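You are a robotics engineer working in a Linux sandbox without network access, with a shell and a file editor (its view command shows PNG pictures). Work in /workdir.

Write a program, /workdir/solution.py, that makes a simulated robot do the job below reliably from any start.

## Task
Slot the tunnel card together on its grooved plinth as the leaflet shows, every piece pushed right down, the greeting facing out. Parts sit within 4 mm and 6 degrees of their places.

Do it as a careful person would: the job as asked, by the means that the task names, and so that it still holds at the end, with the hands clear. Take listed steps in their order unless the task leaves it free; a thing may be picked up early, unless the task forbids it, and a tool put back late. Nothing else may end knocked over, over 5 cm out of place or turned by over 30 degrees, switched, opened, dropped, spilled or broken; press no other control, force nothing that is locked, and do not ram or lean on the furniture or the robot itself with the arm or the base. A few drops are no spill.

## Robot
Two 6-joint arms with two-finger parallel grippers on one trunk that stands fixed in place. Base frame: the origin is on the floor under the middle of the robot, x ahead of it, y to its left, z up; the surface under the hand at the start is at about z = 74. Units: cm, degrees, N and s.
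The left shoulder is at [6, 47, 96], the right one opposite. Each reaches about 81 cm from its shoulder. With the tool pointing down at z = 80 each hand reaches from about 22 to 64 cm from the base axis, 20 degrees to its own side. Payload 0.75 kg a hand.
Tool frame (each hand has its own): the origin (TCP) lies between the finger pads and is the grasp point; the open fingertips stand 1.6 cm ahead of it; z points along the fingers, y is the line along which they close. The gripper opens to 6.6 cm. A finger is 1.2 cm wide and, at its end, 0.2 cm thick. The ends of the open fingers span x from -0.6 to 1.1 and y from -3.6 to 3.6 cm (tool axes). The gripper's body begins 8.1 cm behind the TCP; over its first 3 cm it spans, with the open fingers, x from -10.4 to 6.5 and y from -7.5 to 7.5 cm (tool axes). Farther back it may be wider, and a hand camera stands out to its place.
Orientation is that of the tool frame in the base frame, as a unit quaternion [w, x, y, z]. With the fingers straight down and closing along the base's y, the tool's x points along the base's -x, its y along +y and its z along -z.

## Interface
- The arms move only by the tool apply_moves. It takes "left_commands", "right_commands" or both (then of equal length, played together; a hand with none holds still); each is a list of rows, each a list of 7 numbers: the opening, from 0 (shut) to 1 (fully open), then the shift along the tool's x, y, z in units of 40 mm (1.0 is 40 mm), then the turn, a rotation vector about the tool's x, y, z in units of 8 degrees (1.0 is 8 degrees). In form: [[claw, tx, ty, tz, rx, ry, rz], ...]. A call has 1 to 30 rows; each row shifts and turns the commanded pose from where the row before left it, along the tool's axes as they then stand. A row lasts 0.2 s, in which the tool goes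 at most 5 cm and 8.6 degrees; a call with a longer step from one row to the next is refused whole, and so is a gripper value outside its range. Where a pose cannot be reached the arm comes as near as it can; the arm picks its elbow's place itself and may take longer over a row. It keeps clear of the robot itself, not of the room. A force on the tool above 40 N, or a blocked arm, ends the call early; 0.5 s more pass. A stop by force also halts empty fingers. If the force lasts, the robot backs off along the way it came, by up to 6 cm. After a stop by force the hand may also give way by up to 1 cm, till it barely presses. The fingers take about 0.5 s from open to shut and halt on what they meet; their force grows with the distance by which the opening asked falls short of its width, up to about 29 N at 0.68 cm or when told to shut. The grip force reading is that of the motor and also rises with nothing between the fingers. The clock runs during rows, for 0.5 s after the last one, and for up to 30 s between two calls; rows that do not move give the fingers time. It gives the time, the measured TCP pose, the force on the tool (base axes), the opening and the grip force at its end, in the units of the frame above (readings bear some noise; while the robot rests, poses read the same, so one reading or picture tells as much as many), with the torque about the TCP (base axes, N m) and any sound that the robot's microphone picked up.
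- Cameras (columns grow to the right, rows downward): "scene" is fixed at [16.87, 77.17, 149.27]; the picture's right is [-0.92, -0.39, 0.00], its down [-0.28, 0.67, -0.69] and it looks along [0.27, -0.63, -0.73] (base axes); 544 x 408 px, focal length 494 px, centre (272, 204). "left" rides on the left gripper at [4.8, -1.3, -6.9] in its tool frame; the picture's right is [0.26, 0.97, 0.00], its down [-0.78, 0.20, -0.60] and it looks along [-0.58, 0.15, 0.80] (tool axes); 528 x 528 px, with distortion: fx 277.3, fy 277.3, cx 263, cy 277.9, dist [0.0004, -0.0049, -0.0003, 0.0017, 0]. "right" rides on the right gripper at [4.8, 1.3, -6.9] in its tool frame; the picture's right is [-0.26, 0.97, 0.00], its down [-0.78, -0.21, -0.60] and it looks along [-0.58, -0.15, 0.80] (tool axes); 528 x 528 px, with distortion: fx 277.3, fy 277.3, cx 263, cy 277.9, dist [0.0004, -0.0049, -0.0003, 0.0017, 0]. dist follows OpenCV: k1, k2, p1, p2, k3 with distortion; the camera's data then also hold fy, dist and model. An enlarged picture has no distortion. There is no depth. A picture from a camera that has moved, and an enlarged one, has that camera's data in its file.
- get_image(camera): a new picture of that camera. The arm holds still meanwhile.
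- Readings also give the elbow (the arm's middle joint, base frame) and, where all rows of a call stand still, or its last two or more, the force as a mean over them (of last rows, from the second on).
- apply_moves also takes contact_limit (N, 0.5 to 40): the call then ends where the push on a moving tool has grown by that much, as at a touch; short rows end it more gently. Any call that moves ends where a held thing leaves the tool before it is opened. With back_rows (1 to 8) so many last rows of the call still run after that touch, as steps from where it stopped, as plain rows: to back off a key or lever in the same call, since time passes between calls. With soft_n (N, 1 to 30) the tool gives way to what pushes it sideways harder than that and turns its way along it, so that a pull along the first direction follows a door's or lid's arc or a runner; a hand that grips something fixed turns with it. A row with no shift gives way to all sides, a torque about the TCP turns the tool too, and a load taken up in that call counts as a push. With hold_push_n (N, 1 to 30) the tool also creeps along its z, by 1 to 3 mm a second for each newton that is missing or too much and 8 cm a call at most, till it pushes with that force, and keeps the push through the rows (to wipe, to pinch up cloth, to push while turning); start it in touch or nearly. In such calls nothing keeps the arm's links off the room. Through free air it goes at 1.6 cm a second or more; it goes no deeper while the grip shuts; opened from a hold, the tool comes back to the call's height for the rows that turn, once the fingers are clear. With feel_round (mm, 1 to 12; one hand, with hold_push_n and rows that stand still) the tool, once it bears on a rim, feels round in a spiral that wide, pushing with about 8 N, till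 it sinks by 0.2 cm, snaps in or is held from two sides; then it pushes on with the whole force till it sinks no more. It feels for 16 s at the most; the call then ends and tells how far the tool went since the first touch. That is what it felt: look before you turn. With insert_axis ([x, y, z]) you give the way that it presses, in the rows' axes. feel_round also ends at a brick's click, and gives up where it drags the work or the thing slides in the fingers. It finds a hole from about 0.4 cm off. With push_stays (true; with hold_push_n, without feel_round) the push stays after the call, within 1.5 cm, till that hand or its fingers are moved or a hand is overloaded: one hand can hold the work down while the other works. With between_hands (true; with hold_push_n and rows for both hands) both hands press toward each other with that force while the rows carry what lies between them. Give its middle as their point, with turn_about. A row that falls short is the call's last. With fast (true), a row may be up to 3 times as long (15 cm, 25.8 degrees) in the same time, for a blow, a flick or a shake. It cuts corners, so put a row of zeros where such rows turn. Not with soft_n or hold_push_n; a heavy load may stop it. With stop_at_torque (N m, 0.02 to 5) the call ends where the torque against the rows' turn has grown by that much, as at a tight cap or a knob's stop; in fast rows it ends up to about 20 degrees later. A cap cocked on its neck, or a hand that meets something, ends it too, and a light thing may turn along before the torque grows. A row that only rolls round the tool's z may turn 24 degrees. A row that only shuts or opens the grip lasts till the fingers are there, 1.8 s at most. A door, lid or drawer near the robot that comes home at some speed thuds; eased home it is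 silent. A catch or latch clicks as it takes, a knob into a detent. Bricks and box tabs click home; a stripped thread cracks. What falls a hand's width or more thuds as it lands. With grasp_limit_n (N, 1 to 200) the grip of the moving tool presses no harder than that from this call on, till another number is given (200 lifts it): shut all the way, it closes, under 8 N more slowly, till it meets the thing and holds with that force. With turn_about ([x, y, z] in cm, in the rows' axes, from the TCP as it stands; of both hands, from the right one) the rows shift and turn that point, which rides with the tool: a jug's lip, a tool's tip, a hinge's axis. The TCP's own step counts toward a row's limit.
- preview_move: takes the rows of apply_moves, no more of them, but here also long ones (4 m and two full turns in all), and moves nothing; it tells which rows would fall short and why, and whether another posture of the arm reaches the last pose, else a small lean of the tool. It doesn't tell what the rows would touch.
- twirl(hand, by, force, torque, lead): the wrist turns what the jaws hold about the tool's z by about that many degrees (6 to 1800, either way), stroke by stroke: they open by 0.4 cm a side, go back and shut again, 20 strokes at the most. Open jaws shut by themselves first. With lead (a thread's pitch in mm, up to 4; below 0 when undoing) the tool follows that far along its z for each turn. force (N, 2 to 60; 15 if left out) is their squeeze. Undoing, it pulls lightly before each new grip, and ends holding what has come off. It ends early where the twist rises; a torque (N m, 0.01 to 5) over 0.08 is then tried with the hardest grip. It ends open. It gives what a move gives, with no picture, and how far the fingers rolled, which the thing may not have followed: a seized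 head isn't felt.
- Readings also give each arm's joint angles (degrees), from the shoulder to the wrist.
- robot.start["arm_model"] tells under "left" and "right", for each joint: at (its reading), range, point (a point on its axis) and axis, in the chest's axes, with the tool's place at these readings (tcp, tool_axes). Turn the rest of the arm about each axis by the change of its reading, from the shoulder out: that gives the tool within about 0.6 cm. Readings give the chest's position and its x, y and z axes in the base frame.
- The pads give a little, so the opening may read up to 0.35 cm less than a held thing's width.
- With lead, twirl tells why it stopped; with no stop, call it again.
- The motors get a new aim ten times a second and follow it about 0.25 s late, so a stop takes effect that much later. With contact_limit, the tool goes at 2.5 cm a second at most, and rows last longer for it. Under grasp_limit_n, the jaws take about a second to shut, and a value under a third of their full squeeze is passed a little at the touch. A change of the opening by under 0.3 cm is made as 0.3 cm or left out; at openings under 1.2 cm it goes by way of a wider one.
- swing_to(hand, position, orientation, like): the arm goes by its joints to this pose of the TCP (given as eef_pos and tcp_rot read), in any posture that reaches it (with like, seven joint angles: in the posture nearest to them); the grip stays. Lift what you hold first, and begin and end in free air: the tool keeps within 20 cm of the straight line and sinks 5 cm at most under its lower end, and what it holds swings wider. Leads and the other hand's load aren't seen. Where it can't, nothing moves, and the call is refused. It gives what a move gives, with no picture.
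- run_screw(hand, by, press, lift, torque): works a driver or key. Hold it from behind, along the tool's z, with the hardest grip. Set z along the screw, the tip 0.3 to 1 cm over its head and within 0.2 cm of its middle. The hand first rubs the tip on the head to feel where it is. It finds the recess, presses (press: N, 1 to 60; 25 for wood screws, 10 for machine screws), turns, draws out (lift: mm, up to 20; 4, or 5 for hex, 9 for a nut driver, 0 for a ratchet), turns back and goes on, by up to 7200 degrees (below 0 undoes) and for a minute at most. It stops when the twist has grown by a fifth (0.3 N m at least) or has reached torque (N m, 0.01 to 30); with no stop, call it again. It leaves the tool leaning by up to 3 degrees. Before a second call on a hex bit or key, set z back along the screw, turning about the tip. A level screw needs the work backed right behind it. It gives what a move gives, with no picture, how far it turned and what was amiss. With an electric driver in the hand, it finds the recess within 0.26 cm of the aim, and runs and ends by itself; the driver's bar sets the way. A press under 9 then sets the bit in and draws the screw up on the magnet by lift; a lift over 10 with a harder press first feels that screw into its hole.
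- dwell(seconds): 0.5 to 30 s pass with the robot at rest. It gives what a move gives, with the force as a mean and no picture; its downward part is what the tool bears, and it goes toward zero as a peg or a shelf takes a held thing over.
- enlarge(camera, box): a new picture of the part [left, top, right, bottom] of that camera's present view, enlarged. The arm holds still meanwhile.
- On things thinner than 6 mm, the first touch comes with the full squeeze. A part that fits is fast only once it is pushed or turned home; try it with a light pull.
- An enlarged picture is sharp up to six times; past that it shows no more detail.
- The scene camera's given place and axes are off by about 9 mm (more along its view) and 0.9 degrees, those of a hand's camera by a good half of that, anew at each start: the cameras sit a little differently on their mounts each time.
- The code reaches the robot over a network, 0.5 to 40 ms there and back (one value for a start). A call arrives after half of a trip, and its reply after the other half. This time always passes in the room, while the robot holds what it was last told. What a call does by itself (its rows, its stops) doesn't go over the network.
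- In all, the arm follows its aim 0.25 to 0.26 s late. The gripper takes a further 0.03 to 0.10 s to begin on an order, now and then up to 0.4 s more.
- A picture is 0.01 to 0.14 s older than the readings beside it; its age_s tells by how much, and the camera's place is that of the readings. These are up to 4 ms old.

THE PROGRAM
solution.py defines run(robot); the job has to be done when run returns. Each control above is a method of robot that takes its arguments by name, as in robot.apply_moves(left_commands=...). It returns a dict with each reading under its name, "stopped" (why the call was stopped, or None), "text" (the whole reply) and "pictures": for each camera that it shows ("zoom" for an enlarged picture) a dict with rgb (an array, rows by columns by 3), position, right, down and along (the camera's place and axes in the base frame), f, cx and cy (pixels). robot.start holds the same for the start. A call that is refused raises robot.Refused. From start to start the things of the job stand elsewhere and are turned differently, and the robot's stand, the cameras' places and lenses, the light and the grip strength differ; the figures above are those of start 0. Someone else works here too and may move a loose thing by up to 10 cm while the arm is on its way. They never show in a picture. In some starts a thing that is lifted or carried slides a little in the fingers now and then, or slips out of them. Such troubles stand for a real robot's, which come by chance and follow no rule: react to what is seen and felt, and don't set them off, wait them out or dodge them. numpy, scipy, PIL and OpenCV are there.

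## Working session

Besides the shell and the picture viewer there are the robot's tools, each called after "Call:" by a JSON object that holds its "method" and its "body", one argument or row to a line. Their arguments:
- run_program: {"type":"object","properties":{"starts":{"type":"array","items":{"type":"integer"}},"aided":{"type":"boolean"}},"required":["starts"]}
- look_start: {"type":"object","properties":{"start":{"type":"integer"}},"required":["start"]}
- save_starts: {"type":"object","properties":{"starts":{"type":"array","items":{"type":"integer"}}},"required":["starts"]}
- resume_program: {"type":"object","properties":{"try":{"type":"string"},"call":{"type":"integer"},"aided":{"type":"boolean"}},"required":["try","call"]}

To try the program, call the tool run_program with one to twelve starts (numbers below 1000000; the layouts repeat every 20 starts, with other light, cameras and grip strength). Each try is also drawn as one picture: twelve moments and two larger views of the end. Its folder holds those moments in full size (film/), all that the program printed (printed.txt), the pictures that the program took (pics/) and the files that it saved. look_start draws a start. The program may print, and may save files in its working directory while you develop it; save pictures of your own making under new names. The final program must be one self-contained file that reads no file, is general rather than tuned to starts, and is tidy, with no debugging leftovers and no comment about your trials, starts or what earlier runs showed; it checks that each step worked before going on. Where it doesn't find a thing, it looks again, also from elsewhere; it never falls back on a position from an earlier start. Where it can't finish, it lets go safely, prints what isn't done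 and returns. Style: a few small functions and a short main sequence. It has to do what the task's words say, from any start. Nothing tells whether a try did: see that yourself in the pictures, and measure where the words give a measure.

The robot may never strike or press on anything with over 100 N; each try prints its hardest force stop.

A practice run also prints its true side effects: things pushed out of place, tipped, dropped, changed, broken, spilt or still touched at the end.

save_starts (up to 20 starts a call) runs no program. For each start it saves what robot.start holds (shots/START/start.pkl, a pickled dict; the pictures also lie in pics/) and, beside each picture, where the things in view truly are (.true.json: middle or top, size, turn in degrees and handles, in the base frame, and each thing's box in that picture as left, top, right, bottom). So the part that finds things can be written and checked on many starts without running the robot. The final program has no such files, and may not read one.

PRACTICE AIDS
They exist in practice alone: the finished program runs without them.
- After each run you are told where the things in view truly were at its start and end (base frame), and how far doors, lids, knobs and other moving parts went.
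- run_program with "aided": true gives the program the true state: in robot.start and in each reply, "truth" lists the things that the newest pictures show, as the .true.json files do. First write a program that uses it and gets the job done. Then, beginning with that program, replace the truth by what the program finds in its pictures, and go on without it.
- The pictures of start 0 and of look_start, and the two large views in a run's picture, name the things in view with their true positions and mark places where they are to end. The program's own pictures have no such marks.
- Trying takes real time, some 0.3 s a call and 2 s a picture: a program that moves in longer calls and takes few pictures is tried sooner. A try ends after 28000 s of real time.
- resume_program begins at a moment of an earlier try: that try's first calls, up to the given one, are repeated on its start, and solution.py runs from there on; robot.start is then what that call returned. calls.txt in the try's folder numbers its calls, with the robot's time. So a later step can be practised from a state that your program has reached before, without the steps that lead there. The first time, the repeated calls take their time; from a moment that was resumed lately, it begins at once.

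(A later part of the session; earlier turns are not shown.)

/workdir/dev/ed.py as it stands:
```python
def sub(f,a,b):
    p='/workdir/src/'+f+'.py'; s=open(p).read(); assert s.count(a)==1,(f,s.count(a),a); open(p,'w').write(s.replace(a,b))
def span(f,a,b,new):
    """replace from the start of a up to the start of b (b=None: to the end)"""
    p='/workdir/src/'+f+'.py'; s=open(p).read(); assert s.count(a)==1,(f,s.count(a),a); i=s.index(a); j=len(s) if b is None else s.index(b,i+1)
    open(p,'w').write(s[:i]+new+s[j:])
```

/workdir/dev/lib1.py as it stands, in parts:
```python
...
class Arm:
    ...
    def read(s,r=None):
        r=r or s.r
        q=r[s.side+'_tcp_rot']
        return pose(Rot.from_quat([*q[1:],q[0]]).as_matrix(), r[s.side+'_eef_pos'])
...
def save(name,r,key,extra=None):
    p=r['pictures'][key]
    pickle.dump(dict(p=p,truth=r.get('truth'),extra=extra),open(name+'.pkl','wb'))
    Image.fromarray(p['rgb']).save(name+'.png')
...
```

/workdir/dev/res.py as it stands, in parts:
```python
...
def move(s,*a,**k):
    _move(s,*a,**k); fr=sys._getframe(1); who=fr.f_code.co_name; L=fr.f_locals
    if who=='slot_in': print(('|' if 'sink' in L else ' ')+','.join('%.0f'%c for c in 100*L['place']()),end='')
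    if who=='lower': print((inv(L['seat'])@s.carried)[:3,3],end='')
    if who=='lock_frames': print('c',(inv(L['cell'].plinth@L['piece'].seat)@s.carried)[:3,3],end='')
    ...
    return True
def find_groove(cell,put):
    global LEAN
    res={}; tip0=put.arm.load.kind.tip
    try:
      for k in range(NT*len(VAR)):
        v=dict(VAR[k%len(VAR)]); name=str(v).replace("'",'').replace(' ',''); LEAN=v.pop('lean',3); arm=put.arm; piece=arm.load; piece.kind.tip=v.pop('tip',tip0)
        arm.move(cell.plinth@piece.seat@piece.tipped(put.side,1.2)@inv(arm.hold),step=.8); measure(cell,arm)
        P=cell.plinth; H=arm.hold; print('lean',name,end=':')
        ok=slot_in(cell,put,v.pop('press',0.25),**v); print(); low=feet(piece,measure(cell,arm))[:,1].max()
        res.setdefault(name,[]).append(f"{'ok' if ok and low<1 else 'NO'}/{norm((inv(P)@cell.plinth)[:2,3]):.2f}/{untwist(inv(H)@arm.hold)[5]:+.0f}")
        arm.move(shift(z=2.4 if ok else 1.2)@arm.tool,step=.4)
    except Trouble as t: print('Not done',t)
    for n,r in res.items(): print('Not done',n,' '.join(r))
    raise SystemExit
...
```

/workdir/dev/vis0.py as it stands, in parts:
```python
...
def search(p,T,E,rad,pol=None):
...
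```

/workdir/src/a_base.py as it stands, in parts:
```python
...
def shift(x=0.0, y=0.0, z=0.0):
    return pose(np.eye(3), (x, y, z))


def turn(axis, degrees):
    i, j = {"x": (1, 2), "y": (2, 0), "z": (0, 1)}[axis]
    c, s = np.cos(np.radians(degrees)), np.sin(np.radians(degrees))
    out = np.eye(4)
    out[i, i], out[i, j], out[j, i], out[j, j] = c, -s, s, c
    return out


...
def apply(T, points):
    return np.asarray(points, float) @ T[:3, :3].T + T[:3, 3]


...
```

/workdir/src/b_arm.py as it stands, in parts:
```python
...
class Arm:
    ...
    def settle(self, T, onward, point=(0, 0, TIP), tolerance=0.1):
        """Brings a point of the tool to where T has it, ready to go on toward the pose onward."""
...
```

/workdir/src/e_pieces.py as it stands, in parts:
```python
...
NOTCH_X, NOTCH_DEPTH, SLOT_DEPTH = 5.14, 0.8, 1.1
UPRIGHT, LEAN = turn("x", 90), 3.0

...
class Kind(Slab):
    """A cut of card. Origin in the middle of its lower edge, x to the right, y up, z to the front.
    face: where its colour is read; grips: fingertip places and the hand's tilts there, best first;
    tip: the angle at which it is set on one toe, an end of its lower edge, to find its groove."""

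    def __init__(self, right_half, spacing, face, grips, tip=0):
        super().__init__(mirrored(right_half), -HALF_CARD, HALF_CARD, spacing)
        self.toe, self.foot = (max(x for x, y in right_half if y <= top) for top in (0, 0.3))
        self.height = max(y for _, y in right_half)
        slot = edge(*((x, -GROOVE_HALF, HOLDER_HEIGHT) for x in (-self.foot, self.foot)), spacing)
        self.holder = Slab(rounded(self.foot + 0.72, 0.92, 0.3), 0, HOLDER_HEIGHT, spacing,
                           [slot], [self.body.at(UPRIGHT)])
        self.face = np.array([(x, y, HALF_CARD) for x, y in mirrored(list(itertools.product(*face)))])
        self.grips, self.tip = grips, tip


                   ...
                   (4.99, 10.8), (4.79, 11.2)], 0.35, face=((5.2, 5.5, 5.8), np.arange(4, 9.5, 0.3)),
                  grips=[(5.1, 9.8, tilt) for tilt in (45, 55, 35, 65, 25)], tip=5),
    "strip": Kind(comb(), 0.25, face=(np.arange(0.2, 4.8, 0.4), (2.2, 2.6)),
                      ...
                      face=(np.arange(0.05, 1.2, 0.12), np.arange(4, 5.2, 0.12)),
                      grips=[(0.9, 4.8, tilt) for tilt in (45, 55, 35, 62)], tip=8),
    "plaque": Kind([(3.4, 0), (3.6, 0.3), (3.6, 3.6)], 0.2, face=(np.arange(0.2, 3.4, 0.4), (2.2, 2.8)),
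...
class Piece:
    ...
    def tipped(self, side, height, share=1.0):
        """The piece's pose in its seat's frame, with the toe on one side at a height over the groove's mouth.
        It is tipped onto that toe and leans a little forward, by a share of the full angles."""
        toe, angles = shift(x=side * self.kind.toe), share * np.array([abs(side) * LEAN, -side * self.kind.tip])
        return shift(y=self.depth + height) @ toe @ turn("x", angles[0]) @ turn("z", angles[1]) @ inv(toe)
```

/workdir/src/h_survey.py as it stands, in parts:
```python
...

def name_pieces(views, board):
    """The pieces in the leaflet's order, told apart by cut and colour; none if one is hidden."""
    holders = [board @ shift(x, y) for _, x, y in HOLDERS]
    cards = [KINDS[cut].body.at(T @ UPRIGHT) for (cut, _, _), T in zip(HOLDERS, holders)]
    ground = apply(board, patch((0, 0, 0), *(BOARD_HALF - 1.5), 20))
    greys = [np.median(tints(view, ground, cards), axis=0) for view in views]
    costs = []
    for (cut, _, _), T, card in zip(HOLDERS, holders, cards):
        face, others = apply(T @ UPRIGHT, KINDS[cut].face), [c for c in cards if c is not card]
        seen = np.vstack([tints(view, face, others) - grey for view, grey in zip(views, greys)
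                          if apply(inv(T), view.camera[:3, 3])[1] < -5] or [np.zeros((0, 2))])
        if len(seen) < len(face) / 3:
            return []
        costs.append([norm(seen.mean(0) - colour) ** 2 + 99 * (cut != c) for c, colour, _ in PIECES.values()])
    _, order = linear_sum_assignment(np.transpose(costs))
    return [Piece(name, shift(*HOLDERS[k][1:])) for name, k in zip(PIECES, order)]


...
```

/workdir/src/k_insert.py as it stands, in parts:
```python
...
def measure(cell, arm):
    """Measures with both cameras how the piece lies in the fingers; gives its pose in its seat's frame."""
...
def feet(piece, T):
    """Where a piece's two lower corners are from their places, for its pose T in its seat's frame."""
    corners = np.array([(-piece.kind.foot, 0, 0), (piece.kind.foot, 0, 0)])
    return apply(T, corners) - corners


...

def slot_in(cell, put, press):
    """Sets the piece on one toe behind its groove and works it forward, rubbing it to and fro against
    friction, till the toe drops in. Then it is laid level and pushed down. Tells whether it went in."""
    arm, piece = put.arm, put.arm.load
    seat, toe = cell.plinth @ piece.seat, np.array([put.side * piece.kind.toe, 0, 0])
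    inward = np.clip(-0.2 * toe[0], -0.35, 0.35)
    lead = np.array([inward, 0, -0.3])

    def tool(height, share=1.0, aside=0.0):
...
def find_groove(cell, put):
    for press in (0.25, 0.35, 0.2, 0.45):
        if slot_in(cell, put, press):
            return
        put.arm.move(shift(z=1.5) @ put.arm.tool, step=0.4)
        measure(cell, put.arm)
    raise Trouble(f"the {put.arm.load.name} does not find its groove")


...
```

View /workdir/runs/059_start70/film.png

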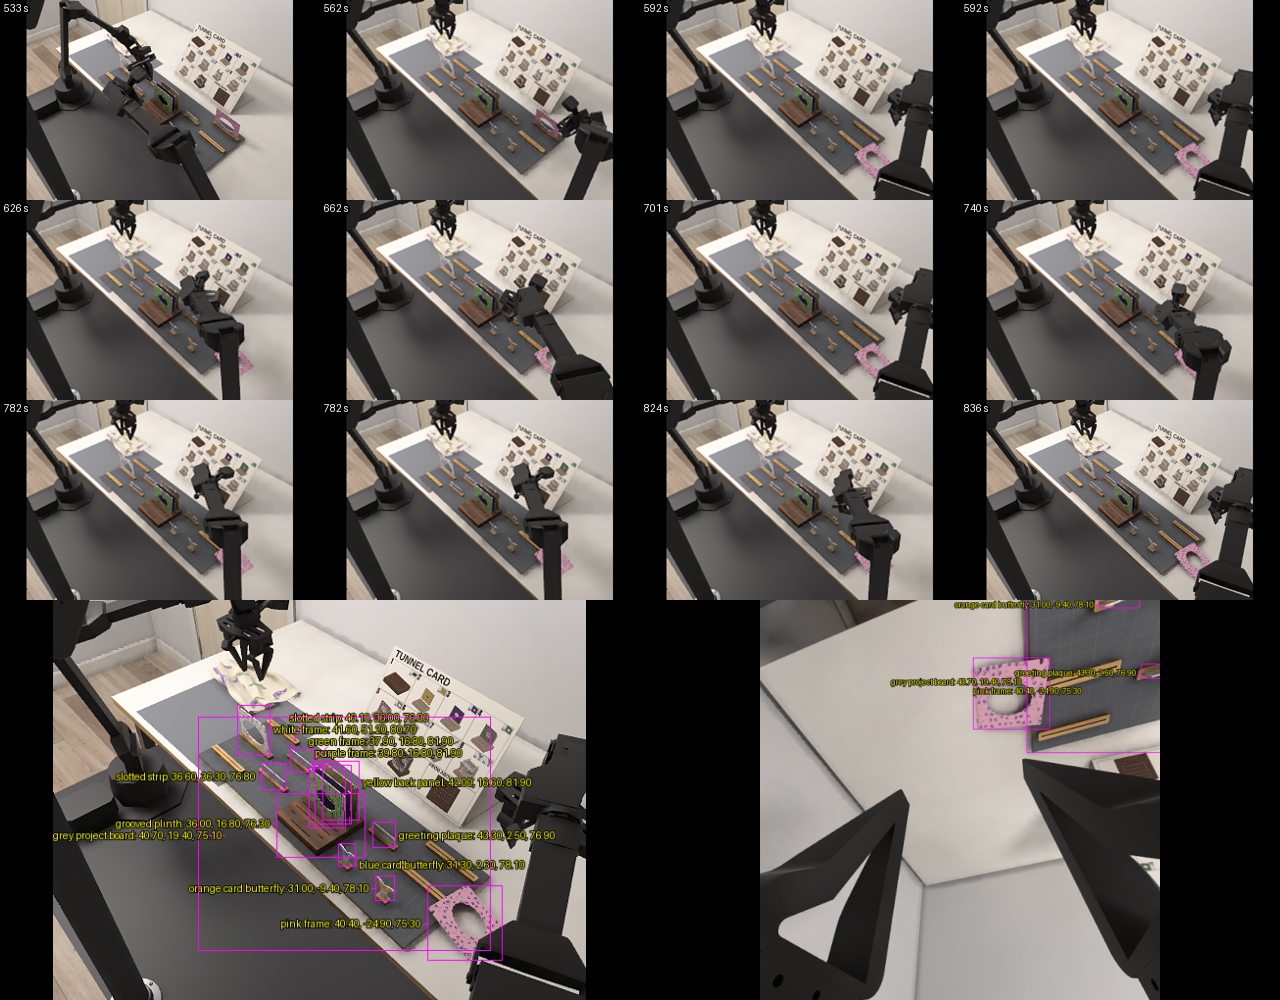

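```bash
cd /workdir; cp -r src src_bak_1000; python3 - <<'F'
exec(open('/workdir/dev/ed.py').read())
span('k_insert','def slot_in(cell, put, press):','def find_groove','''class Toe:
    """The end of a held piece's lower edge by which it finds its groove.
    lead is by how much the command is to lie beside the place of the toe, in the seat's frame."""

    def __init__(self, cell, put, press):
        self.arm, self.piece, self.side, self.press = put.arm, put.arm.load, put.side, press
        self.seat, self.point = cell.plinth @ self.piece.seat, np.array([put.side * self.piece.kind.toe, 0, 0])
        self.inward = np.clip(-0.2 * self.point[0], -0.3, 0.3)
        self.lead = np.array([self.inward, 0, 0])

    def tool(self, lift=0.0, aside=0.0, share=1.0):
        tipped = self.piece.tipped(self.side, lift - self.press, share)
        return self.seat @ shift(*self.lead) @ shift(aside) @ tipped @ inv(self.arm.hold)

    @property
    def place(self):
        """Where it is from the groove's mouth: along it, above it and in front of it."""
        return apply(inv(self.seat) @ self.arm.carried, self.point) - self.point - (0, self.piece.depth, 0)

    def set_down(self, T):
        self.arm.settle(shift(z=self.press + 0.3) @ T, T, apply(self.arm.hold, self.point))
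        self.arm.move(T, step=0.2)


def sweep(toe):
    """Draws a tall piece's toe forward by rolling the wrist alone, which keeps its push even, till it drops."""
    lever, heights = apply(inv(toe.arm.hold) @ turn("z", 1) @ toe.arm.hold, toe.point)[2], []
    toe.set_down(toe.tool() @ turn("z", -0.3 / lever))
    for ahead in np.arange(-0.2, 1.4, 0.1):
        heights.append(toe.place[1])
        toe.press += np.clip(heights[-1] - 0.08, 0, 0.05) + 0.007
        toe.arm.move(*(toe.tool() @ turn("z", a / lever) for a in (ahead - 0.05, ahead)))
        if toe.place[1] < (np.mean(heights[-3:]) - 0.075 if ahead > 0.05 else -0.2):
            toe.lead[2] = 0.1
            return True
    return False


def rub(toe):
    """Works a low piece's toe forward, rubbing it to and fro against friction, till it drops."""
    toe.lead[2], drop = -0.3, -0.2
    toe.set_down(toe.tool())
    while toe.place[1] > drop:
        along, height, ahead = toe.place
        if ahead > 0.6 or toe.lead[2] > 1.3:
            return False
        drop = max(min(height, 0.03) - 0.1, -0.2) if ahead > -0.25 else -0.2
        toe.press += np.clip(height, 0, 0.08) + 0.02
        toe.lead += (0.4 * (toe.inward - along), 0, 0.1)
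        toe.arm.move(toe.tool(aside=0.3), toe.tool(aside=-0.3), toe.tool(), step=0.15)
    toe.lead[2] -= 0.1
    return True


def slot_in(cell, put, press):
    """Sets the piece on one toe behind its groove and brings it forward till the toe drops in.
    Then it is laid level and pushed down. Tells whether it went in."""
    arm, piece, toe = put.arm, put.arm.load, Toe(cell, put, press)
    if not (sweep if piece.kind.height > 8 else rub)(toe):
        return False
    toe.lead[0] -= 0.7 * toe.inward
    for share, sink in ((1, 0.1), (0.75, 0.25), (0.5, 0.35), (0.25, 0.35), (0, 0.4)):
        arm.move(toe.tool(-sink, share=share), step=0.2)
        toe.lead -= 0.4 * toe.place * (1, 0, 1)
    if feet(piece, measure(cell, arm))[:, 1].max() > piece.depth - 0.2:
        return False
    arm.move(cell.plinth @ piece.seat @ shift(toe.lead[0], -0.4, toe.lead[2]) @ inv(arm.hold), step=0.2)
    return True


''')
sub('k_insert','for press in (0.25, 0.35, 0.2, 0.45):','for press in (0.22, 0.35, 0.2, 0.45):')
sub('e_pieces','UPRIGHT, LEAN = turn("x", 90), 3.0','UPRIGHT, TOE_ANGLE = turn("x", 90), 8.0')
sub('e_pieces','''    tip: the angle at which it is set on one toe, an end of its lower edge, to find its groove."""

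    def __init__(self, right_half, spacing, face, grips, tip=0):''','''    lean: how far it leans forward while it feels for its groove; 0 if it has no groove."""

    def __init__(self, right_half, spacing, face, grips, lean=0):''')
sub('e_pieces','self.grips, self.tip = grips, tip','self.grips, self.lean = grips, lean')
sub('e_pieces','(45, 55, 35, 65, 25)], tip=5)','(45, 55, 35, 65, 25)], lean=7)')
sub('e_pieces','(45, 55, 35, 62)], tip=8)','(45, 55, 35, 62)], lean=3)')
sub('e_pieces','''                   tip=8),''','''                   lean=3),''')
sub('e_pieces','share * np.array([abs(side) * LEAN, -side * self.kind.tip])','share * np.array([self.kind.lean, -side * TOE_ANGLE])')
F
grep -n "kind.tip\b" src/*.py; sed -i 's/piece\.kind\.tip\b/piece.kind.lean/' src/*.py; cat dev/t9.py; time python3 dev/t9.py
```

```text
src/j_pick.py:51:    for grasp, seat, side in itertools.product(choice, piece.seats, (1, -1) if piece.kind.tip else (0,)):
src/k_insert.py:12:    bearing = heading(cell.plinth) + 90 + watcher.sign * (10 if piece.kind.tip else 50)
src/k_insert.py:193:    (find_groove if piece.kind.tip else lock_frames)(cell, put)
exec(open('/workdir/dev/off.py').read())
def desc(g):
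    t=apply(g.tool,(0,0,TIP)); return f"{g.arm.side[0]}{t[0]:+.1f}/{np.degrees(np.arctan2(-g.tool[0,2],-g.tool[1,2])):+.0f}{'c' if g.tool[0,0]>0 else 'h'}"
for s in range(20):
    cell=layout(s); cell.plinth=cell.board@shift(np.clip(cell.board[1,3],-2,3.5),-5.5,2.4); row=[]; t0=time.time()
    for p in cell.pieces:
        try: r=plan(cell,p)
        except Trouble: r=None
        if r is None: row.append('NONE')
        else:
            a,b,H=r; row.append((desc(a)+'>' if H is not None else '')+desc(b)+("S" if b.short else "")+f" {b.cost:.1f}"); p.seat=b.seat
        p.state='seated'
    print(s,' | '.join(row),round(time.time()-t0))
0 l-5.1/-45h 0.0 | r+5.1/+45c 0.3 | l-5.1/-45h 0.3 | r+5.1/+45c 0.3 | l-5.1/-45h 0.3 | l-0.6/+10c 0.5 | l-0.6/+10c 0.5 | l-0.9/-45h 0.2 | r+0.9/+55c 0.1 | r+2.6/+58c>l-1.0/+5c 0.7 5
1 l-5.1/-45h 0.0 | r+5.1/+45c 0.3 | l-5.1/-45h 0.3 | r+5.1/+45c 0.3 | l-5.1/-45h 0.3 | l+0.6/-10h 0.5 | l-0.6/+10c 0.5 | l-0.9/-45h 0.3 | r+0.9/+55c 0.1 | r+1.0/-0h 0.6 4
2 l-5.1/-45h 0.0 | r+5.1/+45c 0.3 | l-5.1/-45h 0.3 | r+5.1/+45c 0.3 | l-5.1/-45h 0.3 | l+0.6/-10h 0.5 | l-0.6/+10c 0.5 | l-0.9/-45h 0.3 | r+0.9/+55h 0.2 | r+1.0/-0h 0.6 5
3 l-5.1/-45h 0.0 | l-5.1/-45h 0.3 | l-5.1/-45h 0.3 | r+5.1/+55c 0.3 | l-5.1/-45h 0.3 | l-0.6/+10c 0.5 | l-0.6/+10c 0.5 | l-0.9/-45h 0.4 | r+0.9/+55c 0.1 | l+1.0/-0h 0.7 5
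4 l-5.1/-45h 0.0 | r+5.1/+45c 0.3 | l-5.1/-45h 0.3 | r+5.1/+45c 0.3 | l-5.1/-45h 0.3 | l-0.6/+10c 0.5 | l+0.6/-30hS 0.8 | r+0.9/+45c>l-0.9/-55h 0.1 | r+0.9/+55c 0.1 | r+1.0/-0h 0.6 4
5 l-5.1/-45h 0.0 | r+5.1/+45c 0.3 | l-5.1/-45h 0.3 | r+5.1/+45c 0.3 | l-5.1/-45h 0.3 | l-0.6/+10c 0.5 | l-0.6/+20c 0.5 | r+0.9/+45c>l-0.9/-55h 0.2 | r+0.9/+55c 0.1 | r+1.0/-0h 0.6 5
6 l-5.1/-45h 0.0 | r+5.1/+45c 0.3 | l-5.1/-45h 0.3 | r+5.1/+45c 0.3 | l-5.1/-45h 0.3 | l-0.6/+10c 0.5 | l-0.6/+10c 0.5 | l-0.9/-45h 0.2 | r+0.9/+55h 0.2 | r+1.0/-0h 0.7 5
7 l-5.1/-45h 0.0 | l-5.1/-45h 0.3 | l-5.1/-45h 0.3 | r+5.1/+45c 0.3 | l-5.1/-45h 0.3 | l-0.6/+10c 0.5 | l-0.6/+10c 0.5 | l-0.9/-45h 0.2 | r+0.9/+55c 0.1 | l+1.0/-5h 0.9 5
8 l-5.1/-45h 0.0 | r+5.1/+45c 0.3 | l-5.1/-45h 0.3 | r+5.1/+45c 0.3 | l-5.1/-45h 0.3 | l+0.6/-10h 0.5 | l+0.6/-10h 0.5 | l-0.9/-45h 0.4 | r+0.9/+55c 0.1 | r+1.0/-0h 0.9 5
9 l-5.1/-45h 0.0 | r+5.1/+45c 0.3 | l-5.1/-45h 0.3 | r+5.1/+45c 0.3 | l-5.1/-45h 0.3 | l-0.6/+10c 0.5 | l-0.6/+20c 0.5 | r+0.9/+45c>l-0.9/-55c 0.2 | r+0.9/+55h 0.2 | r+1.0/-0h 0.6 5
10 l-5.1/-45h 0.0 | l-5.1/-45h 0.3 | l-5.1/-45h 0.3 | r+5.1/+45c 0.3 | l-5.1/-45h 0.3 | l-0.6/+10c 0.5 | l-0.6/+10c 0.5 | l-0.9/-45h 0.2 | r+0.9/+55c 0.1 | l+1.0/-5h 0.8 6
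11 l-5.1/-45h 0.0 | r+5.1/+45c 0.3 | l-5.1/-45h 0.3 | r+5.1/+45c 0.3 | l-5.1/-45h 0.3 | l-0.6/+10c 0.5 | l-0.6/+10c 0.5 | l-0.9/-45h 0.3 | r+0.9/+55c 0.1 | r+2.6/+58c>l-1.0/+5c 0.7 5
12 l-5.1/-45h 0.0 | r+5.1/+45c 0.3 | l-5.1/-45h 0.3 | r+5.1/+45c 0.3 | l-5.1/-45h 0.3 | l-0.6/+10c 0.5 | l+0.6/-10h 0.5 | l-0.9/-45h 0.3 | r+0.9/+45c 0.3 | r+1.0/-0h 0.8 5
13 l-5.1/-45h 0.0 | r+5.1/+45c 0.3 | l-5.1/-45h 0.3 | r+5.1/+45c 0.3 | l-5.1/-45h 0.3 | l-0.6/+10c 0.5 | l+0.6/-40hS 0.9 | r+0.9/+45c>l-0.9/-55h 0.1 | r+0.9/+55c 0.1 | r+1.0/-0h 0.6 4
14 l-5.1/-45h 0.0 | r+5.1/+45c 0.3 | l-5.1/-45h 0.3 | r+5.1/+45c 0.3 | l-5.1/-45h 0.3 | l-0.6/+10c 0.5 | l+0.6/-20h 0.5 | r+0.9/+45c>l-0.9/-55c 0.2 | r+0.9/+55h 0.2 | r+1.0/-0h 0.6 4
15 l-5.1/-45h 0.0 | r+5.1/+45c 0.3 | l-5.1/-45h 0.3 | r+5.1/+45c 0.3 | l-5.1/-45h 0.3 | l-0.6/+10c 0.5 | l-0.6/+10c 0.5 | l-0.9/-45h 0.2 | r+0.9/+55c 0.1 | r+2.6/+58c>l-1.0/+5c 0.7 5
16 l-5.1/-45h 0.0 | r+5.1/+45c 0.3 | l-5.1/-45h 0.3 | r+5.1/+45c 0.3 | l-5.1/-45h 0.3 | l-0.6/+10c 0.5 | l+0.6/-30hS 0.8 | r+0.9/+45c>l-0.9/-55h 0.1 | r+0.9/+55c 0.1 | r+1.0/-0h 0.6 4
17 l-5.1/-45h 0.0 | r+5.1/+45c 0.3 | l-5.1/-45h 0.3 | r+5.1/+45c 0.3 | l-5.1/-45h 0.3 | l-0.6/+10c 0.5 | l+0.6/-20h 0.5 | r+0.9/+45c>l-0.9/-55h 0.1 | r+0.9/+55h 0.2 | r+1.0/-0h 0.6 5
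18 l-5.1/-45h 0.0 | r+5.1/+45c 0.3 | l-5.1/-45h 0.3 | r+5.1/+45c 0.3 | l-5.1/-45h 0.3 | l-0.6/+10c 0.5 | l+0.6/-20h 0.5 | r+0.9/+45c>l-0.9/-55h 0.1 | r+0.9/+55c 0.1 | r+1.0/-0h 1.0 3
19 l-5.1/-45h 0.0 | r+5.1/+45c 0.3 | l-5.1/-45h 0.3 | r+5.1/+45c 0.3 | l-5.1/-45h 0.3 | l-0.6/+10c 0.5 | l-0.6/+10c 0.5 | l-0.9/-45h 0.2 | r+0.9/+55c 0.1 | r+2.6/+58c>l-1.0/+5c 0.7 5
real	1m36.588s
user	1m34.729s
sys	0m0.324s
```

```bash
cd /workdir; for r in 65 70 60 62 63 64 68 69 71; do echo "-- $r"; awk '/^== (left|right) strip/{f=1} /^== orange/{f=0} f' runs/039_start$r/log.txt | grep -o "INSPECT.*" | tr '\n' ' ' | sed 's/  */ /g'; echo; grep -o "lef [0-9.]*\(\[[^]]*\]\)\?\|rig [0-9.]*\(\[[^]]*\]\)\?" runs/039_start$r/log.txt | tr '\n' ' '; echo; done; python3 - <<'F'
import re,numpy as np
for r in (65,70):
    print(r); last=None
    for l in open(f'/workdir/runs/039_start{r}/truth.txt'):
        n=l.split()[0]; P=re.search(r'groove \[([^\]]*)\] (\S+)',l); W=re.search(r'white  \[([^\]]*)\] (\S+) ([^;\s]+)',l); S=re.findall(r'slotte \[([^\]]*)\]',l)
        if P:
            p=np.array(eval(P[1])); a=np.radians(float(P[2])); v=np.array([-np.sin(a),np.cos(a),0])
            s=[round(float((np.array(eval(x))-p)@v-1.8),2) for x in S if 87<eval(x)[2]<87.6]
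            if s: print(n,s,end='; ')
    print(); print(re.findall(r'== (\w+).* (\d+)\n',open(f'/workdir/runs/039_start{r}/log.txt').read()))
F
```

```text
-- 65
INSPECT [-0.03 0.01 -0.01 -0.03 -0. 0.01] seated 399 INSPECT [-0.06 -0.02 -0.06 -0.06 -0.06 -0.03] seated 433 
lef 0.44[ 0.02 -0.44 -0.  ] rig 0.46[ 0.07 -0.46 -0.  ] 
-- 70
INSPECT [ 0.02 -0.01 -0. 0.02 -0.05 -0.03] seated 449 INSPECT [-0.04 0.01 0.01 -0.04 0.01 -0.02] seated 481 
lef 0.41[-0.04 -0.41 -0.  ] rig 0.40[ 0.09 -0.39 -0.  ] 
-- 60
INSPECT [-0.02 0.03 -0.01 -0.02 -0.01 -0.01] seated 438 INSPECT [-0.02 0.03 -0.01 -0.02 0.01 0. ] seated 481 
lef 0.03 rig 0.02 
-- 62
INSPECT [ 0.06 -0.04 0.04 0.06 0.06 0.02] seated 427 INSPECT [-0.04 0.02 -0. -0.04 0.04 -0. ] seated 461 
lef 0.16 rig 0.11 
-- 63
INSPECT [ 0.06 -0.01 0.01 0.06 0. -0.01] seated 540 INSPECT [-0.03 0.03 -0.01 -0.03 0.03 -0.03] seated 610 
lef 0.13 rig 0.03 
-- 64
INSPECT [-0.02 0.01 -0.03 -0.02 0.02 -0. ] seated 411 INSPECT [-0.03 -0.01 -0. -0.03 -0.04 -0.02] seated 445 
lef 0.03 rig 0.09 
-- 68
INSPECT [ 0.02 -0. -0. 0.02 -0. -0.03] seated 502 INSPECT [ 0.07 -0.06 0.03 0.07 -0.01 0.05] seated 539 
lef 0.11 rig 0.06 
-- 69
INSPECT [-0.03 -0. 0.03 -0.03 0.01 -0. ] seated 325 INSPECT [-0.11 -0.04 -0.08 -0.11 -0.04 -0.05] seated 368 
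lef 0.04 rig 0.07 
-- 71
INSPECT [-0.03 -0.02 0.03 -0.03 0.01 -0. ] seated 400 INSPECT [ 0.07 0.03 -0.04 0.07 0.06 0.03] seated 432 
lef 0.06 rig 0.04 
65
394 [-0.12]; 395 [-0.22]; 399 [-0.12]; 403 [-0.12]; 411 [-0.12]; 415 [-0.12]; 416 [-0.12]; 428 [-0.18, -0.12]; 429 [-0.18, -0.12]; 433 [-0.08, -0.12]; 436 [-0.08, -0.12]; 457 [-0.08, -0.12]; 462 [-0.08, -0.12]; 463 [-0.08, -0.12]; 479 [0.02, -0.02]; 480 [0.02, -0.02]; 484 [0.02, -0.02]; 488 [0.02, -0.02]; 496 [0.02, -0.02]; 500 [0.02, -0.02]; 501 [0.02, -0.02]; 522 [-0.47, -0.43]; 523 [-0.47, -0.43]; 527 [-0.47, -0.53]; 531 [-0.47, -0.53]; 542 [-0.47, -0.53]; 546 [-0.47, -0.53]; 547 [-0.47, -0.53]; 568 [-0.47, -0.53]; 569 [-0.47, -0.53]; 573 [-0.46, -0.44]; 
[('yellow', '136'), ('purple', '177'), ('green', '224'), ('pink', '266'), ('white', '313'), ('left', '355'), ('right', '399'), ('orange', '433'), ('blue', '484'), ('greeting', '527')]
70
444 [0.02]; 445 [0.02]; 449 [0.02]; 453 [0.02]; 460 [0.02]; 465 [0.02]; 466 [0.02]; 476 [0.02, -0.02]; 477 [0.02, -0.02]; 481 [0.02, 0.08]; 485 [0.02, 0.08]; 495 [0.02, 0.08]; 500 [0.02, 0.08]; 501 [0.02, 0.08]; 524 [0.02, -0.02]; 525 [0.02, -0.02]; 529 [-0.07, 0.07]; 533 [-0.07, 0.07]; 542 [-0.07, 0.07]; 546 [-0.07, 0.07]; 547 [-0.07, 0.07]; 565 [-0.07, 0.07]; 566 [-0.07, 0.07]; 570 [-0.07, 0.07]; 574 [-0.07, 0.07]; 585 [-0.07, 0.07]; 594 [-0.51, -0.59]; 596 [-0.51, -0.59]; 599 [-0.51, -0.59]; 602 [-0.51, -0.59]; 607 [-0.51, -0.59]; 608 [-0.51, -0.59]; 626 [-0.51, -0.49]; 627 [-0.51, -0.49]; 646 [-0.41, -0.49]; 647 [-0.41, -0.49]; 662 [-0.41, -0.39]; 663 [-0.41, -0.39]; 667 [-0.41, -0.39]; 
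[('yellow', '116'), ('purple', '153'), ('green', '197'), ('pink', '257'), ('white', '352'), ('left', '415'), ('right', '449'), ('orange', '481'), ('blue', '529'), ('greeting', '570'), ('greeting', '600')]
```

```bash
cd /workdir; ls -d runs/*start43 runs/*start46 runs/*start66; python3 - <<'F'
from PIL import Image
import glob
ims=[]
for r in glob.glob('/workdir/runs/*start43')+glob.glob('/workdir/runs/*start46')+glob.glob('/workdir/runs/*start66'):
    im=Image.open(r+'/film.png'); ims.append(im.crop((40,600,600,1000)))
out=Image.new('RGB',(560*min(3,len(ims)),400*((len(ims)+2)//3)))
for k,i in enumerate(ims): out.paste(i,(560*(k%3),400*(k//3)))
out.save('/workdir/pics/a.png')
F
```

```text
runs/029_start43
runs/029_start46
runs/030_start43
runs/030_start46
runs/033_start43
runs/035_start43
runs/035_start46
runs/036_start46
runs/039_start66
```

View /workdir/pics/a.png

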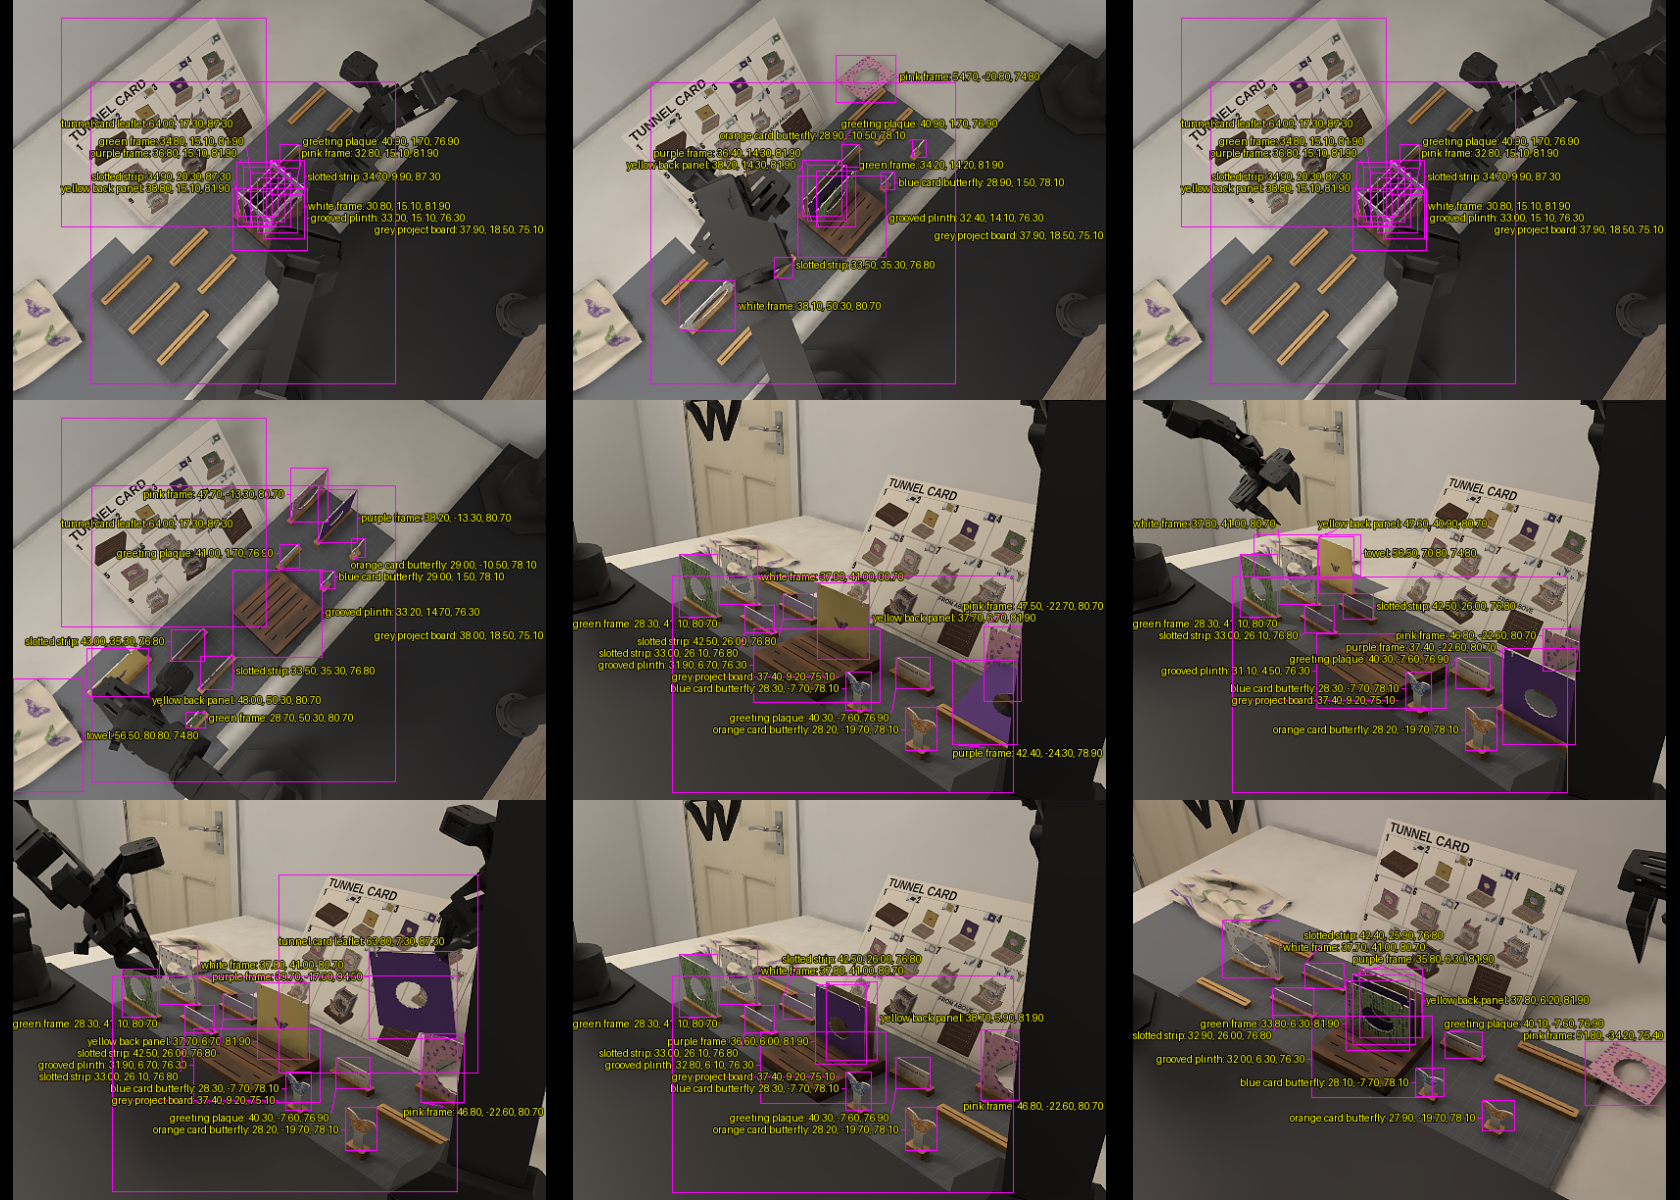

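```bash
cd /workdir; grep -l "left the tool" runs/*/calls.txt runs/*/printed.txt runs/*/log.txt 2>/dev/null | cut -d/ -f2 | sort -u | tr '\n' ' '; echo; for r in 059_start70 039_start66 030_start43; do echo "-- $r"; grep -n -B3 -A1 "left the tool" runs/$r/calls.txt | cut -c1-260 | head -12; done; ls runs/059_start70; head -c 600 runs/059_start70/calls.txt
```

```text
035_start43 035_start46 039_start66 059_start70 
-- 059_start70
-- 039_start66
-- 030_start43
calls.txt
ck_pink.pkl
ck_pink2.pkl
ck_pink3.pkl
ck_pink4.pkl
ck_pink5.pkl
ck_pink6.pkl
film
film.png
log.txt
pics
printed.txt
sag.txt
solution.py
v261.pkl
v271.pkl
v280.pkl
v282.pkl
v285.pkl
v288.pkl
v290.pkl
v293.pkl
v297.pkl
v299.pkl
v302.pkl
v305.pkl
v307.pkl
v309.pkl
v312.pkl
v314.pkl
v318.pkl
v322.pkl
v324.pkl
v326.pkl
v329.pkl
v331.pkl
v334.pkl
v337.pkl
v339.pkl
v341.pkl
v344.pkl
v346.pkl
v349.pkl
v352.pkl
v354.pkl
v356.pkl
1 2.4 s apply_moves
2 5.7 s apply_moves
3 9.1 s apply_moves
4 9.1 s enlarge
5 16.2 s apply_moves
6 16.2 s enlarge
7 20.4 s apply_moves
8 20.4 s enlarge
9 24.2 s apply_moves
10 24.3 s enlarge
11 27.7 s apply_moves
12 27.7 s enlarge
13 31.6 s apply_moves
14 31.6 s enlarge
15 37.6 s apply_moves
16 37.6 s enlarge
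17 43.8 s apply_moves
18 43.8 s enlarge
19 50.6 s apply_moves
20 57.4 s apply_moves
21 57.4 s enlarge
22 61.3 s apply_moves
23 61.3 s enlarge
24 64.8 s apply_moves
25 64.8 s enlarge
26 68.5 s apply_moves
27 68.6 s enlarge
28 71.9 s apply_moves
29 71.9 s enlarge
30 76.8 s apply_moves
31 76
```

```bash
cd /workdir; for r in 059_start70 039_start66 035_start43 035_start46; do echo "-- $r"; grep -h -B4 "left the tool" runs/$r/log.txt runs/$r/printed.txt 2>/dev/null| cut -c1-200 | head -7; done; sed -n 262,270p runs/059_start70/calls.txt; sed -n 262,272p runs/061_start70/calls.txt | tr '\n' ';'
```

```text
-- 059_start70
L 0.85 [0.01 0.04 0.   3.99 0.01 0.03]
closed [-0.07  0.02  0.04] 0.12 268
P 0.83 [ 0.01  0.03 -0.01] 
RAISED play < travel < travel < bring < put_in < seat < seat 273
Setback: the right arm was held up: stopped in row 6 (right hand): the held thing left the tool; the commanded pose is now the measured one.
--
052_start70/ck_pink.pkl 0.05
-- 039_start66
L 0.86 [ 0.01  0.01 -0.    3.75 -0.    0.04]
closed [-0.05 -0.03  0.01] 0.12 269
P 0.83 [ 0.06 -0.18 -0.16] 
RAISED play < travel < bring < put_in < seat < seat < persist 274
Setback: the right arm was held up: stopped in row 5 (right hand): the held thing left the tool; the commanded pose is now the measured one.
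--
the right arm was held up: stopped in row 5 (right hand): the held thing left the tool; the commanded pose is now the measured one.
-- 035_start43
L 0.89 [0.01 0.04 0.   4.01 0.01 0.03]
closed [-0.08 -0.08 -0.01] 0.16 318
P 0.87 [ 0.01 -0.07 -0.06] 
RAISED play < travel < bring < put_in < seat < seat < persist 323
Setback: the right arm was held up: stopped in row 5 (right hand): the held thing left the tool; the commanded pose is now the measured one.
--
the right arm was held up: stopped in row 5 (right hand): the held thing left the tool; the commanded pose is now the measured one.
-- 035_start46
L 0.85 [ 0.01  0.02 -0.02  3.57  0.09 -0.03]
closed [-0.05 -0.04 -0.  ] 0.11 150
P 0.91 [0.03 0.02 0.04] 
RAISED play < travel < bring < put_in < seat < seat < persist 155
Setback: the right arm was held up: stopped in row 4 (right hand): the held thing left the tool; the commanded pose is now the measured one.
--
the right arm was held up: stopped in row 4 (right hand): the held thing left the tool; the commanded pose is now the measured one.
262 556.0 s apply_moves
263 559.1 s apply_moves
264 560.4 s apply_moves
265 561.9 s apply_moves
266 563.5 s apply_moves
267 565.0 s apply_moves
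268 566.0 s apply_moves
269 567.7 s apply_moves
270 572.6 s apply_moves
262 555.8 s apply_moves;263 558.9 s apply_moves;264 560.2 s apply_moves;265 561.7 s apply_moves;266 563.3 s apply_moves;267 564.8 s apply_moves;268 565.9 s apply_moves;269 567.7 s apply_moves;270 572.4 s apply_moves;271 572.5 s enlarge;272 578.4 s apply_moves;
```

```bash
cd /workdir; cat > dev/slides.py <<'F'
import sys,glob,re
for R in sorted(sum((glob.glob(f'/workdir/runs/{a}*') for a in sys.argv[1:]),[])):
    try: t=open(R+'/log.txt').read()
    except: continue
    row=[]
    for blk in t.split('\n== ')[1:]:
        m=re.search(r' d \[([^\]]*)\] at',blk); g=re.search(r' ([lr])[+-]',blk)
        if ' waiting' in blk.split('\n')[0] and m:
            d=[float(x) for x in m[1].split()]; row.append(f"{blk[:3]}{g[1].upper()} {d[5]:+.0f}/{d[1]:+.1f}")
        elif 'left the tool' in blk: row.append(blk[:3]+' DROP')
    print(R[14:],' '.join(row))
F
python3 dev/slides.py 039
```

```text
039_start60 yelL +0/-0.0 purR +0/-0.0 greL -0/-0.1 pinR +0/-0.0 whiL -0/-0.1 lefL -0/+0.1 rigL -0/-0.0 oraL +0/+0.0 bluR -0/+0.0 greR -0/+0.1
039_start61 yelL -0/+0.0 purR +0/-0.0 greL -0/+0.1 pinR -0/-0.0 whiL -0/+0.0 lefL -0/+0.0 rigL +0/+0.1
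039_start62 yelL -0/-0.1 purR +5/-0.0 greL -6/-0.1 pinR +0/+0.0 whiL -0/-0.1 lefL -0/-0.0 rigL -0/-0.3 oraL +3/+0.1 bluR -0/-0.0 greR -0/+0.1
039_start63 yelL +0/+0.0 purL +1/-0.1 greL +0/+0.0 pinR -1/+0.0 whiL -0/-0.0 lefL -0/-0.0 rigL -0/+0.0 oraL -0/+0.0 bluR -0/-0.0 greL -0/-0.0
039_start64 yelL -0/-0.0 purR -0/+0.0 greL -0/-0.0 pinR +0/+0.2 whiL -0/-0.1 lefL -0/+0.1 rigL -0/+0.1 oraR -0/+0.1 bluR -0/+0.0 greR -0/+0.0
039_start65 yelL +0/+0.1 purR +11/-0.5 greL -5/-0.0 pinR -0/+0.0 whiL -0/+0.0 lefL -0/-0.1 rigL -0/-0.0 oraR -0/-0.1 bluR +3/-0.3 greR +0/+0.0
039_start66 yelL +0/+0.0 purR +0/-0.0 greL -0/-0.0 pin DROP
039_start67 yelL +0/+0.1 purR -0/+0.1 greL -0/+0.1 pinR -0/+0.1 whiL +0/+0.1 lefL -0/+0.1 rigL -0/+0.0 oraL -5/-0.5 bluR -1/+0.1 greL -0/+0.0
039_start68 yelL -0/+0.0 purL +3/+0.1 greL -0/+0.0 pinR -0/+0.1 whiL -1/-0.1 lefL -1/-0.4 rigL -0/+0.0 oraL -4/-0.4 bluR -0/-0.0 greR +0/+0.1
039_start69 yelL -6/-1.1 purR -0/-0.0 greL -0/+0.1 pinR -0/-0.0 whiL -8/-0.2 lefL +0/-0.0 rigL -0/+0.0 oraR +3/-0.5 bluR +3/-0.4 greR +0/+0.0
039_start70 yelL -4/-0.0 purR -0/+0.1 greL -3/-0.0 pinR -0/+0.1 whiL -0/+0.0 lefL -0/-0.0 rigL -0/-0.0 oraL -3/-0.2 bluR -1/+0.1
039_start71 yelL +0/+0.0 purR -0/+0.0 greL +0/-0.0 pinR -0/+0.0 whiL -0/-0.0 lefL -0/+0.0 rigL -0/+0.1 oraL +0/+0.1 bluR +4/-0.4 greR -0/+0.0
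```

```bash
cd /workdir; python3 - <<'F'
import re,glob,collections,numpy as np
S=collections.defaultdict(list); L=collections.defaultdict(list); I=collections.defaultdict(list)
for R in glob.glob('/workdir/runs/039*'):
    for blk in open(R+'/log.txt').read().split('\n== ')[1:]:
        k=blk.split()[1]; k={'back':'frame'}.get(k,k)
        for m in re.finditer(r'(\d\.\d\d) (\d\.\d\d) (\d\.\d\d) d \[',blk): S[k].append(max(map(float,m.groups())))
        for m in re.finditer(r'\] (\d\.\d\d) (\d\.\d\d) d \[[^\]]*\] INSP',blk): I[k].append(max(map(float,m.groups())))
        L[k]+=[float(x) for x in re.findall(r'P ([01]\.\d+)',blk)]
for k in S: print(k,'hold',np.percentile(S[k],(0,2,10,50)).round(2),'stand',np.percentile(I[k],(0,2,10,50)).round(2),'plinth',np.percentile(L[k],(0,2,10,50)).round(2))
F
```

```text
frame hold [0.55 0.59 0.62 0.7 ] stand [0.55 0.56 0.58 0.64] plinth [0.53 0.67 0.75 0.85]
strip hold [0.59 0.62 0.65 0.71] stand [0.51 0.51 0.53 0.56] plinth [0.33 0.45 0.61 0.77]
butterfly hold [0.52 0.54 0.59 0.66] stand [0.52 0.53 0.54 0.6 ] plinth [0.42 0.45 0.6  0.76]
plaque hold [0.73 0.73 0.75 0.87] stand [0.86 0.87 0.89 1.  ] plinth [0.4  0.52 0.56 0.73]
```

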